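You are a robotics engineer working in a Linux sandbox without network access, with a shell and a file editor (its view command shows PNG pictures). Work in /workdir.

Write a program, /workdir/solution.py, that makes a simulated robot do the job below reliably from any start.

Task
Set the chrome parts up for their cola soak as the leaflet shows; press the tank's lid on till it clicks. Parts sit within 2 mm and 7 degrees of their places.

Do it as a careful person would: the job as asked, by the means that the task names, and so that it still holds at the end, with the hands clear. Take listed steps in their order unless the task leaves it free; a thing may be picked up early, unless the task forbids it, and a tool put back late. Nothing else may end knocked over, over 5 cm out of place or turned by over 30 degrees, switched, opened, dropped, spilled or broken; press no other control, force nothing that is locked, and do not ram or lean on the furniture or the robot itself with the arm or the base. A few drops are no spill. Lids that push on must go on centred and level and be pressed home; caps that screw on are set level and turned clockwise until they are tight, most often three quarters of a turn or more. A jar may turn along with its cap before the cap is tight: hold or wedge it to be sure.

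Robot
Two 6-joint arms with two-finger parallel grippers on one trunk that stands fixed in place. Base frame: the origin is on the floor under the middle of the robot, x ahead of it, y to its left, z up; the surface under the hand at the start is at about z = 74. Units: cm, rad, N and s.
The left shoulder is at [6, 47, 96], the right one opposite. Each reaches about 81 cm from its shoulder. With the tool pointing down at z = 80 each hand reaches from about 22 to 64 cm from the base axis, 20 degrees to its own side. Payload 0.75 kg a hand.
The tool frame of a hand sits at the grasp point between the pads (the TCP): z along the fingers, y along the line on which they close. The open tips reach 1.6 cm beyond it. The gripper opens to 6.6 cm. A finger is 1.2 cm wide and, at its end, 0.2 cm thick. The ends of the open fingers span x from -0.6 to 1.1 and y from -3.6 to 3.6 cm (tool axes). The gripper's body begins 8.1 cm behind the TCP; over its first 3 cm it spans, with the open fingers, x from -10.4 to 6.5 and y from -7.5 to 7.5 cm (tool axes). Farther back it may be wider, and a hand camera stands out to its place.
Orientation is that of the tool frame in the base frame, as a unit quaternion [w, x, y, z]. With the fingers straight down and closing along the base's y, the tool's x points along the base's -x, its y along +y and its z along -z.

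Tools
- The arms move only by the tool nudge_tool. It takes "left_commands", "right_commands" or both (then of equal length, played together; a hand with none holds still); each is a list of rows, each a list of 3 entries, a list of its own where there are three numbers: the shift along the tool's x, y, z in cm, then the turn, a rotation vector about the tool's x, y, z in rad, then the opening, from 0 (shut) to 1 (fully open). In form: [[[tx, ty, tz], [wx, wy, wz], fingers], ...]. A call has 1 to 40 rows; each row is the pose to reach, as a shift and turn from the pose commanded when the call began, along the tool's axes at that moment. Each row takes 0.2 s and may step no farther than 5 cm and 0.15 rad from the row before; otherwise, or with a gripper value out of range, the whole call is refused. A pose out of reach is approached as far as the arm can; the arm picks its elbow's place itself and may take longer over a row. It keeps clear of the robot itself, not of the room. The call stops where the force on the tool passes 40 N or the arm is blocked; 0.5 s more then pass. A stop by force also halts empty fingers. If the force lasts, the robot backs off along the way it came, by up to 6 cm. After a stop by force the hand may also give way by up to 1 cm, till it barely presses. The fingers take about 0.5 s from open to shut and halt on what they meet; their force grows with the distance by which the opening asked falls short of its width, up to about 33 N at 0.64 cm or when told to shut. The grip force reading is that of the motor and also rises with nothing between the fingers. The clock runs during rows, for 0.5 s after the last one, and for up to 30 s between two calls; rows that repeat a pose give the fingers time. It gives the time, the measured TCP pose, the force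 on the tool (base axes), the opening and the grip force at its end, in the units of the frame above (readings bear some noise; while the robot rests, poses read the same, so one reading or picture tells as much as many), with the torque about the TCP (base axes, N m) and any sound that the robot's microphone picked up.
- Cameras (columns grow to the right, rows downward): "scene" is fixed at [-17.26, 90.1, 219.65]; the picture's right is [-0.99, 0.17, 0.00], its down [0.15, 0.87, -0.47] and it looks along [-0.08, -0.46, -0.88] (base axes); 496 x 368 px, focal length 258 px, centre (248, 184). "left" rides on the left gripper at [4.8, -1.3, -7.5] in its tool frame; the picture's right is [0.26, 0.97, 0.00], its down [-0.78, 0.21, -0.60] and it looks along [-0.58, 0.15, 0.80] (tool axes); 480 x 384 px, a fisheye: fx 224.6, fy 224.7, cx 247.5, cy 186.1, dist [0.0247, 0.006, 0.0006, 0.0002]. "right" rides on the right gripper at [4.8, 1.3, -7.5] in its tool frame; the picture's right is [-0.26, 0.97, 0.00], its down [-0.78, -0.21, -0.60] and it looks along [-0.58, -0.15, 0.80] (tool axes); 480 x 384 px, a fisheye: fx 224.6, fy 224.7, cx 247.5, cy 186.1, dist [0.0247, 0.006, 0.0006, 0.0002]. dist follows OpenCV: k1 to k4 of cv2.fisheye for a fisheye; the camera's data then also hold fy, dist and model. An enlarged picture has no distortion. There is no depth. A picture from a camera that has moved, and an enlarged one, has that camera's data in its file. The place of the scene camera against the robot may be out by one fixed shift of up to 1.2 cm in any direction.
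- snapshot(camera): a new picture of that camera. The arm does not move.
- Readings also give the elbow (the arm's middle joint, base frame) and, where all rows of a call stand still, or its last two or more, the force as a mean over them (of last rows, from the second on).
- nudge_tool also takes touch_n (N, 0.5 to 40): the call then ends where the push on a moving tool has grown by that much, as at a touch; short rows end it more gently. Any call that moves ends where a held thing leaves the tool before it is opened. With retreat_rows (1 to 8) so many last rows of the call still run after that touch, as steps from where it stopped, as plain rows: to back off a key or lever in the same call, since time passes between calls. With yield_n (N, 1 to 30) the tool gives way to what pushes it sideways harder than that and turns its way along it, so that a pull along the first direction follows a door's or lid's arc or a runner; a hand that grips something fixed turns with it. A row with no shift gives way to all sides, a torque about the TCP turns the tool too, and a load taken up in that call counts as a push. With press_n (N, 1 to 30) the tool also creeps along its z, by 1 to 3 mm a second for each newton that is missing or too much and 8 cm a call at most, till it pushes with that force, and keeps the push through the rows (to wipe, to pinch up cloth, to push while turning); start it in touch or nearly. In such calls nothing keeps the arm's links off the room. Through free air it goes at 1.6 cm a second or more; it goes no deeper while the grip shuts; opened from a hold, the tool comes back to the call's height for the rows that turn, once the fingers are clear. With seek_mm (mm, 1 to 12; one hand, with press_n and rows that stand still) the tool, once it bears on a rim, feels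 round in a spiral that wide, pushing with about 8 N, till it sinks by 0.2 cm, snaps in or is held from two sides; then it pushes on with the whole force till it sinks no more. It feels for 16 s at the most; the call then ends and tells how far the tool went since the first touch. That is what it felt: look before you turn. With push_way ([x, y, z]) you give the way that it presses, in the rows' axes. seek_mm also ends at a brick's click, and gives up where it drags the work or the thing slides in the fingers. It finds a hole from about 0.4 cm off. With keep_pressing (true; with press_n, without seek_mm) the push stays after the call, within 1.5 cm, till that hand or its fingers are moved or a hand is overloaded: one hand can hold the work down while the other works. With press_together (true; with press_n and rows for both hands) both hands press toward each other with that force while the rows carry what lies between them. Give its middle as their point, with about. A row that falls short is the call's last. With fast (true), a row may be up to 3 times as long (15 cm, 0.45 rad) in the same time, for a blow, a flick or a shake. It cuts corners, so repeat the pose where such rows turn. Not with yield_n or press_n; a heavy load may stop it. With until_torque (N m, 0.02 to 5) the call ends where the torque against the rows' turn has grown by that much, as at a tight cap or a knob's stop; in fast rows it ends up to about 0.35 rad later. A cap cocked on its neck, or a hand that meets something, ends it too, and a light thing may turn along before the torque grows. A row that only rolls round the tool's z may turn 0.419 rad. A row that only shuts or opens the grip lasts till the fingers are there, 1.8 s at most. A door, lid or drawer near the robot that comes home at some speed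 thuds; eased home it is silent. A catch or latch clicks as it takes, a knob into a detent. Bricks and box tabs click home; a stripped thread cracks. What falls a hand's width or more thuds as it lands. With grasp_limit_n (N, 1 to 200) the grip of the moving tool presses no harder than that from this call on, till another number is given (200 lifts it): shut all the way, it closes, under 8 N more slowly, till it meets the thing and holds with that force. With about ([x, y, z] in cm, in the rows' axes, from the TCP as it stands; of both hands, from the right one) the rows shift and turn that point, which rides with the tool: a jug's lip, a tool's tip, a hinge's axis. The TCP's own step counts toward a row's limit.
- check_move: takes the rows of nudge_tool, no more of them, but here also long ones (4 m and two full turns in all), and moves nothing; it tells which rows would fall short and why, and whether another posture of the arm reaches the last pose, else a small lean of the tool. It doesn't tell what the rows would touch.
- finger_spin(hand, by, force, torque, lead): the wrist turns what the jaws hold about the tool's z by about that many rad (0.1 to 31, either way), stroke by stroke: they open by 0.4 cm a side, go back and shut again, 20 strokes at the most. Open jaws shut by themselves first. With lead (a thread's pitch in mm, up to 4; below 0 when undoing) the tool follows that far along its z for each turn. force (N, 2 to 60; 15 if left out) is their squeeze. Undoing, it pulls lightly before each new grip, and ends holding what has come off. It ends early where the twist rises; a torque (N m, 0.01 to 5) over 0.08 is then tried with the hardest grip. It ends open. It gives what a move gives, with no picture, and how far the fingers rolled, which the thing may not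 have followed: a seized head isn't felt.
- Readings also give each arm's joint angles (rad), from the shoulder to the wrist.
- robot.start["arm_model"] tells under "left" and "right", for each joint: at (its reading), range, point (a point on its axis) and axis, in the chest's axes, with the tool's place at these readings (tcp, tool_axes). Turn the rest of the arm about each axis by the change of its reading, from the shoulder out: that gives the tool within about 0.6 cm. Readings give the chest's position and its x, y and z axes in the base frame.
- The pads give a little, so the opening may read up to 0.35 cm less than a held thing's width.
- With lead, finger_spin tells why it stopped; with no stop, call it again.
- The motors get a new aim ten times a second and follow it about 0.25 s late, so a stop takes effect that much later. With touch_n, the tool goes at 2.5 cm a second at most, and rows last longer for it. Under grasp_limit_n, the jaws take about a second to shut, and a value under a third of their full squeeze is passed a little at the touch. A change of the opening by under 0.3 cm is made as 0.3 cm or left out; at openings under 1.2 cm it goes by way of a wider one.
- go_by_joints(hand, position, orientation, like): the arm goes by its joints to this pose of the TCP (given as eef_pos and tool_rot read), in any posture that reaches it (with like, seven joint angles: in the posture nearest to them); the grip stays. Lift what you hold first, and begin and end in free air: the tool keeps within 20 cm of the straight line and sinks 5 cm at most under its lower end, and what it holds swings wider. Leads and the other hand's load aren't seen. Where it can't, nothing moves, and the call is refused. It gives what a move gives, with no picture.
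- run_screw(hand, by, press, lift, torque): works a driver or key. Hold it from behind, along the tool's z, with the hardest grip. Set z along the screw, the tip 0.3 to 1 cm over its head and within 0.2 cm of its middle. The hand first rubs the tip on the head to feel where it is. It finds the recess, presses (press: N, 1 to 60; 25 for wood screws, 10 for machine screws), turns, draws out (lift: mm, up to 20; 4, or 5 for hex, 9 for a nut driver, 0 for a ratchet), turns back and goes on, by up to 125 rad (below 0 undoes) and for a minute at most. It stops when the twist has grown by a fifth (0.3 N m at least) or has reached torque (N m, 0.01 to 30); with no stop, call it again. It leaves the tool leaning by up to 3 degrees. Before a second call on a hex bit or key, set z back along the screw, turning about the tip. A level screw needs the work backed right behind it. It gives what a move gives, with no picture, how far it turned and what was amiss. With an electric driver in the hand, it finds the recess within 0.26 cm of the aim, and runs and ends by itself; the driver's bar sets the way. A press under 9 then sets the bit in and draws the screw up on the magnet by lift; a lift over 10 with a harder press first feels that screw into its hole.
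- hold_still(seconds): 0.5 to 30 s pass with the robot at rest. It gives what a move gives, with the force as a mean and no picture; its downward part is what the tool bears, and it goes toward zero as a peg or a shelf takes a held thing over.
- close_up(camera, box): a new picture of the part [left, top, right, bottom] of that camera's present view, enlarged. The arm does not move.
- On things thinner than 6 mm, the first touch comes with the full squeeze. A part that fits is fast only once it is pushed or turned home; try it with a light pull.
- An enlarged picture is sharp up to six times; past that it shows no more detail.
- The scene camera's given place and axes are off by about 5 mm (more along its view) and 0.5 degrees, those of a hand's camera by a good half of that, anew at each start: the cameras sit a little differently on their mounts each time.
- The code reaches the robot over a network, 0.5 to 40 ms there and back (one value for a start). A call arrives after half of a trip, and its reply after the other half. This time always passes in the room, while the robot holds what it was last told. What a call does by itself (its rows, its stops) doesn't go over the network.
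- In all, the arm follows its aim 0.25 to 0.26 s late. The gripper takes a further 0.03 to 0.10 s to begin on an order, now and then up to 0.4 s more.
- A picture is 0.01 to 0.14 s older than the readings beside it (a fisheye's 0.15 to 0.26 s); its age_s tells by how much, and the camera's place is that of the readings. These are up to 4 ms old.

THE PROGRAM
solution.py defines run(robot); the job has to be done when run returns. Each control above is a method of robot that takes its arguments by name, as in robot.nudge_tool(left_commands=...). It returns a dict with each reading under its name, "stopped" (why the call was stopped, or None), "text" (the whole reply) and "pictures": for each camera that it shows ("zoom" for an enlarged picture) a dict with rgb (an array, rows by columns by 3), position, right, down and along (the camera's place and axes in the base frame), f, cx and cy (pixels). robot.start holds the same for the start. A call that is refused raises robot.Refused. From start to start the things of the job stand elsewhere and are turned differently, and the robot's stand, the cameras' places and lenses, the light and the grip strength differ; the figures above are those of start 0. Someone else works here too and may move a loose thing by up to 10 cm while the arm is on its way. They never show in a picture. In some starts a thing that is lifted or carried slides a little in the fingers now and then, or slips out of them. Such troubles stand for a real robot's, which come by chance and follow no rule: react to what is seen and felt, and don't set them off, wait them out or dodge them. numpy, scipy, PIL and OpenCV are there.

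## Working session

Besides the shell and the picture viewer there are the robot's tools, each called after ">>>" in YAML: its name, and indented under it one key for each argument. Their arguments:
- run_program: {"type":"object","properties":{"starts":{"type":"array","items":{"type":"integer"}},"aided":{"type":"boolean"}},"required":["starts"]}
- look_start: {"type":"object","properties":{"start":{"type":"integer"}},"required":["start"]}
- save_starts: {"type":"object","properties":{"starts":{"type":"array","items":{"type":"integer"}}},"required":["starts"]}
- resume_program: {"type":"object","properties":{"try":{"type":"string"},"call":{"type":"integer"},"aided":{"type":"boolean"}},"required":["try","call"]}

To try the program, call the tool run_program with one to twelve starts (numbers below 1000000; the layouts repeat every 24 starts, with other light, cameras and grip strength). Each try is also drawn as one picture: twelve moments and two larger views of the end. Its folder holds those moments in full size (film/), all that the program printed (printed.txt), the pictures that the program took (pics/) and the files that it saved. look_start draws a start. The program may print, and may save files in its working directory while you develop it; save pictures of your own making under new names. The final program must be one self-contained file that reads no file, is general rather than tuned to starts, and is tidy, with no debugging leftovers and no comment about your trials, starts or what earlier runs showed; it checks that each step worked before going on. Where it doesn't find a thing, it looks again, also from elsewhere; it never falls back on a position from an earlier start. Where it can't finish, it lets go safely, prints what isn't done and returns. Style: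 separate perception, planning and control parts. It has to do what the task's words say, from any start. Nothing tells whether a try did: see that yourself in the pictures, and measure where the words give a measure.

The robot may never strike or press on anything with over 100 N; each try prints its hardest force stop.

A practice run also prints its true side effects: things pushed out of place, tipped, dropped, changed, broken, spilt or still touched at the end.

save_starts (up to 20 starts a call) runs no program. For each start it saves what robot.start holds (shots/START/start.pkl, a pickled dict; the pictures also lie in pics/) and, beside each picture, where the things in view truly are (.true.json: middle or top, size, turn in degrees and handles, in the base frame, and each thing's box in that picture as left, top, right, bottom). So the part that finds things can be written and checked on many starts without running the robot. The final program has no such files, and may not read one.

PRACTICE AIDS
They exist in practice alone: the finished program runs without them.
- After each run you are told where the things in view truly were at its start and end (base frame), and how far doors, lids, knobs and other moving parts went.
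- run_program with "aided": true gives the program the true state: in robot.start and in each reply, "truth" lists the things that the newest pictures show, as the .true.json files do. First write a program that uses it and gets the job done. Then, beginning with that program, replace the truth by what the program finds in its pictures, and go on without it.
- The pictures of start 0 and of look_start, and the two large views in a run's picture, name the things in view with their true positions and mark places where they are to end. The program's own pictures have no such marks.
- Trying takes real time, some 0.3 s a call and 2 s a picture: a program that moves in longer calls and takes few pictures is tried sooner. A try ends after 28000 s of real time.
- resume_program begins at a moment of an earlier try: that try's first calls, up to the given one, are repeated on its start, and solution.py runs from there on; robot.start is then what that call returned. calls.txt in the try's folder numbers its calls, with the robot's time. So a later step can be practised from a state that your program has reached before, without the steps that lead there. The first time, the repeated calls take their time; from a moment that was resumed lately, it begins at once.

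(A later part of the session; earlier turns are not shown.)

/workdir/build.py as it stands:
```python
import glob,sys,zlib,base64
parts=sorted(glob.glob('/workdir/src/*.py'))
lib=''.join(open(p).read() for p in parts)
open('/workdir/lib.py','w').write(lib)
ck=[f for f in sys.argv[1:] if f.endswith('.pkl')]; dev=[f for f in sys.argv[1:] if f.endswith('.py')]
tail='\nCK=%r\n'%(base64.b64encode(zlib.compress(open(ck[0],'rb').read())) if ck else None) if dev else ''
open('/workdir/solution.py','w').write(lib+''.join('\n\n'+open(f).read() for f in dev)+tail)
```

```bash
cd /workdir && cat src/80_hands.py
```

```text
# ======================================================================================
# Control: picking, carrying and fitting
# ======================================================================================

HOOK = 0.7  # how far the leaning lid's low corner is under its middle


def tool_for(thing, T, height=0.0):
    """The tool's pose that puts the held thing so high over T."""
    return raised(T, height) @ inv(thing.local)


def weights_for(thing):
    """How much each error of a held thing's pose counts: three shifts and three turns."""
    radius = thing.kind.body.radius
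    return np.array([1, 1, 0.4, 4, 4, 0.8 * radius * bool(thing.kind.period) + 0.5])


class Hands:
    """The skills of the two arms, each checked by the cameras and the readings."""

    def __init__(self, arms, eyes, room):
        self.arms, self.eyes, self.room = arms, eyes, room

    def travel(self, arm, goal):
        for other in self.arms:
            if other is not arm:
                other.park()
        vias = self.room.route(arm, goal)
        stopped = arm.line(vias[0]) if vias[0][2, 3] > arm.T[2, 3] + 0.5 else None
        stopped = stopped or arm.follow([arm.cal.joints(via) for via in vias[1:]])
        if stopped:
            raise Trouble(f'the {arm.side} arm was stopped on its way: {stopped}')
        arm.line(goal)

    def look_at(self, thing, earlier=(), lift=0.0):
        """A view of a thing from above, by the arm that has the better one."""
        _, arm, tool = viewpoint(self.arms, thing, earlier, lift)
        self.travel(arm, tool)
        return self.eyes.view(arm)

    def check_grip(self, arm, thing):
        if not max(0.4 * thing.width, thing.width - 0.65) < arm.opening < thing.width + 0.45:
            raise Trouble(f'the fingers stand at {arm.opening:.1f} cm and do not hold the {thing.kind.name}', thing)

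    def close_on(self, arm, thing, grip, way):
        """Brings the fingers round a thing from the given side and shuts them."""
        tool = thing.T @ grip.T
        arm.grip(grip.gap)
        arm.line(shifted(tool, 2.8 * way))
        arm.settle(shifted(tool, 2.8 * way), 0.25, 2)
        for aside in (0, 0, 0.2, -0.2, 0):  # if a fingertip lands on the thing, the hand tries a little aside
            tool = thing.T @ grip.T @ pose(aside * Y)
            arm.settle(shifted(tool, 1.2 * way), 0.1 if grip.gap < grip.width + 1 else 0.2, 4)
            arm.settle(tool, 0.14, 4, np.array([1, 1, 0.8, 2, 2, 3]))
            if np.linalg.norm(arm.T[:3, 3] - tool[:3, 3]) < 0.35:
                break
        else:
            raise Trouble(f'the fingers did not get round the {thing.kind.name}', thing)
        if grip in bumper_kind.seating:  # its overriders are low, so the fingertips are set right down beside them
            arm.sink(raised(tool, -0.1), np.array([1, 1, 1, 2, 2, 3]), 0.12, 3)
        arm.relax()
        arm.grip(0)
        fallen = thing.carrier is self.room.heap
        thing.width = np.clip(arm.opening + 0.2, 1, grip.gap - 0.2) if fallen else grip.width
        self.check_grip(arm, thing)
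        thing.ride(arm)
        thing.gripped = shifted(thing.local @ grip.tipping, -Y * apply(thing.local @ grip.T, PINCH)[1])
        thing.seat, thing.local = None, thing.gripped

    def withdraw(self, arm, gap, way=UP):
        """Opens the fingers that far and draws the hand away."""
        arm.relax()
        arm.grip(np.clip(gap, 1.3, FULL_OPENING))
        tool = arm.T
        arm.close_in(shifted(tool, 2.0 * way), np.array([1, 1, 0.4, 2, 2, 3]))
        arm.line(shifted(tool, (HOVER + 1.5) * way))
        arm.grip(FULL_OPENING)

    def release(self, arm, thing, host=None):
        """Lets a thing go, with the fingers as wide as there is room for."""
        thing.ride(host)
        gaps = [gap for gap in thing.width + np.array([0.8, 1.2, 1.6])
                if self.room.gaps(hand_parts(arm.T, gap)[:2], [thing]).min() > 0.25]
        self.withdraw(arm, max(gaps, default=thing.width + RELEASE))

    def pick(self, plan):
        arm, thing = plan.arm, plan.thing
        if plan.offer:
            return self.hand_over(plan)
        thing.T = plan.poses[0]
        self.travel(arm, raised(thing.T @ plan.grip.T, HOVER))
        expected = thing.middle
        self.eyes.standing(self.eyes.view(arm), thing, 0.25, 0.8)
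        if np.linalg.norm(thing.middle - expected) > 1:
            raise Trouble(f'the {thing.kind.name} is not quite where it was', thing)
        closing = (thing.T @ inv(plan.grip.tipping) @ plan.grip.T)[:3, 1]
        self.close_on(arm, thing, plan.grip, unit(UP - closing[2] * closing))

    def hand_over(self, plan):
        giver, taker, thing = plan.offer.arm, plan.arm, plan.thing
        self.pick(plan.offer)
        self.travel(giver, tool_for(thing, plan.poses[0]))
        self.regard(giver, thing)
        tool = thing.T @ plan.grip.T
        taker.swing(tool @ pose(-13 * UP))
        taker.line(tool @ pose(-HOVER * UP))
        self.eyes.offered(self.eyes.view(taker), thing)
        self.close_on(taker, thing, plan.grip, -tool[:3, 2])
        self.withdraw(giver, plan.offer.grip.width + 2 * RELEASE, -giver.T[:3, 2])
        giver.park()
        self.regard(taker, thing)

    def regard(self, arm, thing, host=None):
        """Looks how a thing sits in the fingers, and where its host is."""
        self.check_grip(arm, thing)
        view = self.eyes.view(arm)
        self.eyes.held(view, thing)
        if thing.kind is lid_kind and host:
            self.eyes.through_lid(view)
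        elif host:
            self.eyes.standing(view, host, 0.15)

    def best_goal(self, arm, thing, goals, extra=0.0):
        """Of some poses for the held thing, the one that suits its present grip best."""
        plan = cheapest(Access(self.room, arm, thing, goals, False, [Grip(inv(thing.local), thing.width)], extra))
        if plan is None:
            raise Trouble(f'the {thing.kind.name} cannot be set down as it is held')
        return plan.poses[0]

    def let_down(self, arm, thing, goal):
        """Lowers the held thing till the ground bears it, and lets it go."""
        weights = weights_for(thing) * [0.5, 0.5, 1, 1, 1, 0.3]
        arm.settle(tool_for(thing, goal, 0.5), 0.1, 3, weights)
        arm.sink(tool_for(thing, goal), weights, force=3)
        self.release(arm, thing)
        thing.T = pose(np.r_[thing.T[:2, 3], goal[2, 3]], goal[:3, :3])

    def move(self, plan):
        """Takes a thing to another place on the ground."""
        arm, thing, goal = plan.arm, plan.thing, plan.poses[1]
        self.pick(plan)
        self.travel(arm, tool_for(thing, goal, 1.5))
        self.regard(arm, thing)
        self.let_down(arm, thing, goal)
        self.eyes.standing(self.eyes.view(arm), thing, 0.25)

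    def put_away(self, arm, thing):
        """Sets what a hand still holds down at the nearest free place that its grip allows."""
        self.check_grip(arm, thing)
        places, costs = free_places(self.room, thing, thing.kind.rest_at(thing.T))
        goal = self.best_goal(arm, thing, (places[:, None] @ thing.kind.turns).reshape(-1, 4, 4),
                              np.repeat(costs, len(thing.kind.turns)))
        self.travel(arm, tool_for(thing, goal, 1.5))
        self.let_down(arm, thing, goal)

    def drag(self, plan):
        """Draws the tank by its wall to its station."""
        arm, tank, station = plan.arm, plan.thing, plan.poses[1]
        self.pick(plan)
        arm.line(raised(arm.T, 0.4))
        arm.line(tool_for(tank, station, 0.4), 0.8)
        arm.line(tool_for(tank, station))
        pivot = apply(arm.T, PINCH)
        self.release(arm, tank)
        tank.T = levelled(tank.T, BOARD_Z)
        self.eyes.dragged(self.look_at(tank), tank, pivot)

    def lower(self, arm, tool, weights):
        """Goes straight down through free air in exact steps."""
        drop = arm.T[2, 3] - tool[2, 3]
        for height in np.linspace(drop, 0, int(abs(drop) / 2.2) + 2)[1:]:
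            arm.close_in(raised(tool, height), weights)
            if arm.borne and arm.T[2, 3] > tool[2, 3] + height + 0.9:
                raise Trouble(f'something is in the way under the {arm.side} hand')

    def bring_over(self, arm, thing, seat):
        """Brings the held thing to just over its seat; returns its goal in the host's frame."""
        host = self.room.one(seat.host_kind)
        for goal in seat.poses(np.eye(4)):
            step = difference(host.T @ goal, thing.T)
            if np.linalg.norm(step[:3]) < 1.2 and np.linalg.norm(step[3:]) < 0.2:
                return goal
        goal = inv(host.T) @ self.best_goal(arm, thing, seat.poses(host.T))
        hover = max(seat.depth + 2.5, BOARD_Z + TANK_TOP + 1.3 - (host.T @ goal)[2, 3])
        self.travel(arm, tool_for(thing, host.T @ goal, hover))
        self.regard(arm, thing, None if thing.kind is rack_kind else host)
        arm.settle(tool_for(thing, host.T @ goal, hover), 0.2, 2, weights_for(thing))
        self.lower(arm, tool_for(thing, host.T @ goal, seat.depth + 1), weights_for(thing))
        return goal

    def line_up(self, arm, thing, host, goal, depth):
        """Brings the held thing exactly over a goal on its host, just clear of it."""
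        weights = weights_for(thing)
        arm.settle(tool_for(thing, host.T @ goal, depth + 0.45), 0.1, 4, weights)
        self.regard(arm, thing, host)
        arm.settle(tool_for(thing, host.T @ goal, depth + 0.35), 0.06, 4, weights)

    def insert(self, arm, thing, seat, offset=(0, 0, 0)):
        """Lets the held thing into its seat; where it lands on an edge, it is tried a little to each side."""
        host, goal = self.room.one(seat.host_kind), shifted(self.bring_over(arm, thing, seat), offset)
        for x, y in 0.07 * np.array([(0, 0), (0, 0), (0, 1), (0, -1), (1, 0), (-1, 0), (0, 0)]):
            self.line_up(arm, thing, host, shifted(goal, (x, y, 0)), seat.depth)
            arm.sink(tool_for(thing, host.T @ shifted(goal, (x, y, 0))), weights_for(thing))
            self.regard(arm, thing, host)
            if thing.height_over(host.T @ goal) < max(0.4, 0.3 * seat.depth):
                return
        raise Trouble(f'the {thing.kind.name} does not go into its place')

    def hang_on(self, arm, lid, tank, goal, corner, depth):
        """Hangs one corner of the leaning lid over the tank, and keeps it drawn home while the lid is levelled."""
        lean, weights = np.cross(UP, corner * HOOK / [16.4, 12.4, 1]), weights_for(lid)
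        self.line_up(arm, lid, tank, moved(goal, np.r_[0.25 * corner, lean]), depth + HOOK)
        for share, pull in ((1, 0), (1, 2.5), (1, 4), (1, 5), (0.75, 5), (0.5, 5), (0.25, 5), (0, 4)):
            aim = tank.T @ moved(goal, np.r_[(depth - 0.45 + share * HOOK) * UP, share * lean])
            aim[:2, 3] = lid.T[:2, 3]
            arm.close_in(tool_for(lid, aim), weights * [1, 1, 2, 1, 1, 1], 0, -pull * tank.T[:3, :3] @ corner)
        level = tank.T @ goal
        level[:2, 3] = lid.T[:2, 3]
        arm.sink(tool_for(lid, level), weights)

    def close_lid(self, arm, lid, seat):
        """The lid fits closely, so it is guided on by a corner: the far one first, then the near one by turns."""
        tank, goal = self.room.one(tank_kind), self.bring_over(arm, lid, seat)
        far = -np.sign(apply(inv(tank.T), arm.kin.shoulder)) * [1, 1, 0]
        arm.heard = ''
        for corner in (far, -far) * 3:
            self.hang_on(arm, lid, tank, goal, corner, seat.depth)
            self.regard(arm, lid)
            if arm.heard_click() or lid.height_over(tank.T @ goal) < 0.55:
                self.press_home(arm, lid)
                tank.T = levelled(lid.T @ inv(goal), BOARD_Z)
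                return
            arm.settle(raised(arm.T, 1), 0.2, 2)
            self.regard(arm, lid, tank)
        raise Trouble('the lid does not go over the tank')

    def press_home(self, arm, lid):
        """Presses the held lid down, harder and harder, till it clicks."""
        tool, push = arm.T, 6
        while not arm.heard_click():
            if push > 40:
                raise Trouble('the lid did not click')
            arm.close_in(raised(tool, arm.T[2, 3] - tool[2, 3]), weights_for(lid), push)
            push += 4
```

```bash
cd /workdir && cp -r src src_bak11 && python3 build.py && wc -l solution.py && awk 'length>120' solution.py | wc -l && grep -n -i -E "open\(|pickle|truth|aided|debug|TODO|start [0-9]|trial|earlier run|import " solution.py && grep -n "print(" solution.py && python3 -c "import solution; print('ok')" && head -60 solution.py
```

```text
2652 solution.py
0
7:import copy
8:import itertools
10:import cv2
11:import numpy as np
12:from scipy import ndimage
13:from scipy.optimize import linprog
14:from scipy.spatial import ConvexHull
15:from scipy.spatial.transform import Rotation
1375:    trials = []
1382:        trials.append((cal, cameras))
1383:    shifts = np.array([cal.x[12:14] for cal, _ in trials])
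1385:    counts = np.array([len(cameras) for _, cameras in trials])
1386:    cal, cameras = trials[np.argmax(agree @ counts + 0.1 * counts)]
2642:                print('Trouble:', trouble)
2648:            print('Not done:', seat.name)
ok
"""Sets chrome parts up for a cola soak: rack into the tank, rims, grille and bumper onto the
rack, lid pressed on, funnel into the lid.

Lengths are in cm and angles in rad. Poses are 4 x 4 matrices in the world frame, which is tied to
the grid printed on the project board and lies close to the robot's base frame.
"""
import copy
import itertools

import cv2
import numpy as np
from scipy import ndimage
from scipy.optimize import linprog
from scipy.spatial import ConvexHull
from scipy.spatial.transform import Rotation

# ======================================================================================
# Geometry
# ======================================================================================

UP = np.array([0.0, 0.0, 1.0])
DEG = np.pi / 180


def rot_x(a):
    c, s = np.cos(a), np.sin(a)
    return np.array([[1, 0, 0], [0, c, -s], [0, s, c]])


def rot_y(a):
    c, s = np.cos(a), np.sin(a)
    return np.array([[c, 0, s], [0, 1, 0], [-s, 0, c]])


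def rot_z(a):
    c, s = np.cos(a), np.sin(a)
    return np.array([[c, -s, 0], [s, c, 0], [0, 0, 1]])


def rot_exp(vector):
    return cv2.Rodrigues(np.asarray(vector, float))[0]


def rot_log(matrix):
    return Rotation.from_matrix(matrix).as_rotvec()


def pose(position=(0, 0, 0), rotation=None):
    T = np.eye(4)
    T[:3, 3] = position
    if rotation is not None:
        T[:3, :3] = rotation
    return T


def inv(T):
    return pose(-T[:3, :3].T @ T[:3, 3], T[:3, :3].T)


def apply(T, points):
```

```bash
cd /workdir && sed -i 's/\btrials\b/guesses/g' src/55_calibrate.py && python3 build.py && sed -n 1368,1392p solution.py && python3 -c "import solution; print('ok')" && md5sum solution.py
```

```text
def calibrate_arm(kinematics, side, shots):
    """An arm's calibration against the grid, up to a shift by whole heavy lines, and each shot's camera pose.

    The first shot settles which lines are the heavy ones; so each is taken first in turn, and the majority counts."""
    nominal = inv(camera_mount(side))
    tips = fit_shape(OPEN_TIPS, nominal, [View(shot.picture, np.eye(4)) for shot in shots[:6]],
                     spread_of(np.eye(3), 0.25, 0.3, -nominal[:3, 3]))
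    guesses = []
    for first in range(len(shots)):
        cal, cameras = Calibration(kinematics, side), {}
        cal.see_mount(inv(tips.T), np.diag([0.05] * 3 + [0.3 * DEG] * 3) ** 2)
        for shot in (shots[first:] + shots[:first]) * 2:
            if shot not in cameras and anchor(cal, shot, (0, 0)):
                cameras[shot] = cal.camera(shot.q)
        guesses.append((cal, cameras))
    shifts = np.array([cal.x[12:14] for cal, _ in guesses])
    agree = abs(wrap(shifts[:, None] - shifts, HEAVY_PITCH)).max(2) < GRID_PITCH / 2
    counts = np.array([len(cameras) for _, cameras in guesses])
    cal, cameras = guesses[np.argmax(agree @ counts + 0.1 * counts)]
    if len(cameras) < 0.55 * len(shots):
        raise Trouble(f'the {side} camera does not make out the grid on the board')
    return cal, cameras


def calibrate(arms, shots):
ok
c278f98a1c0225b503f58726f781eb4b  solution.py
```

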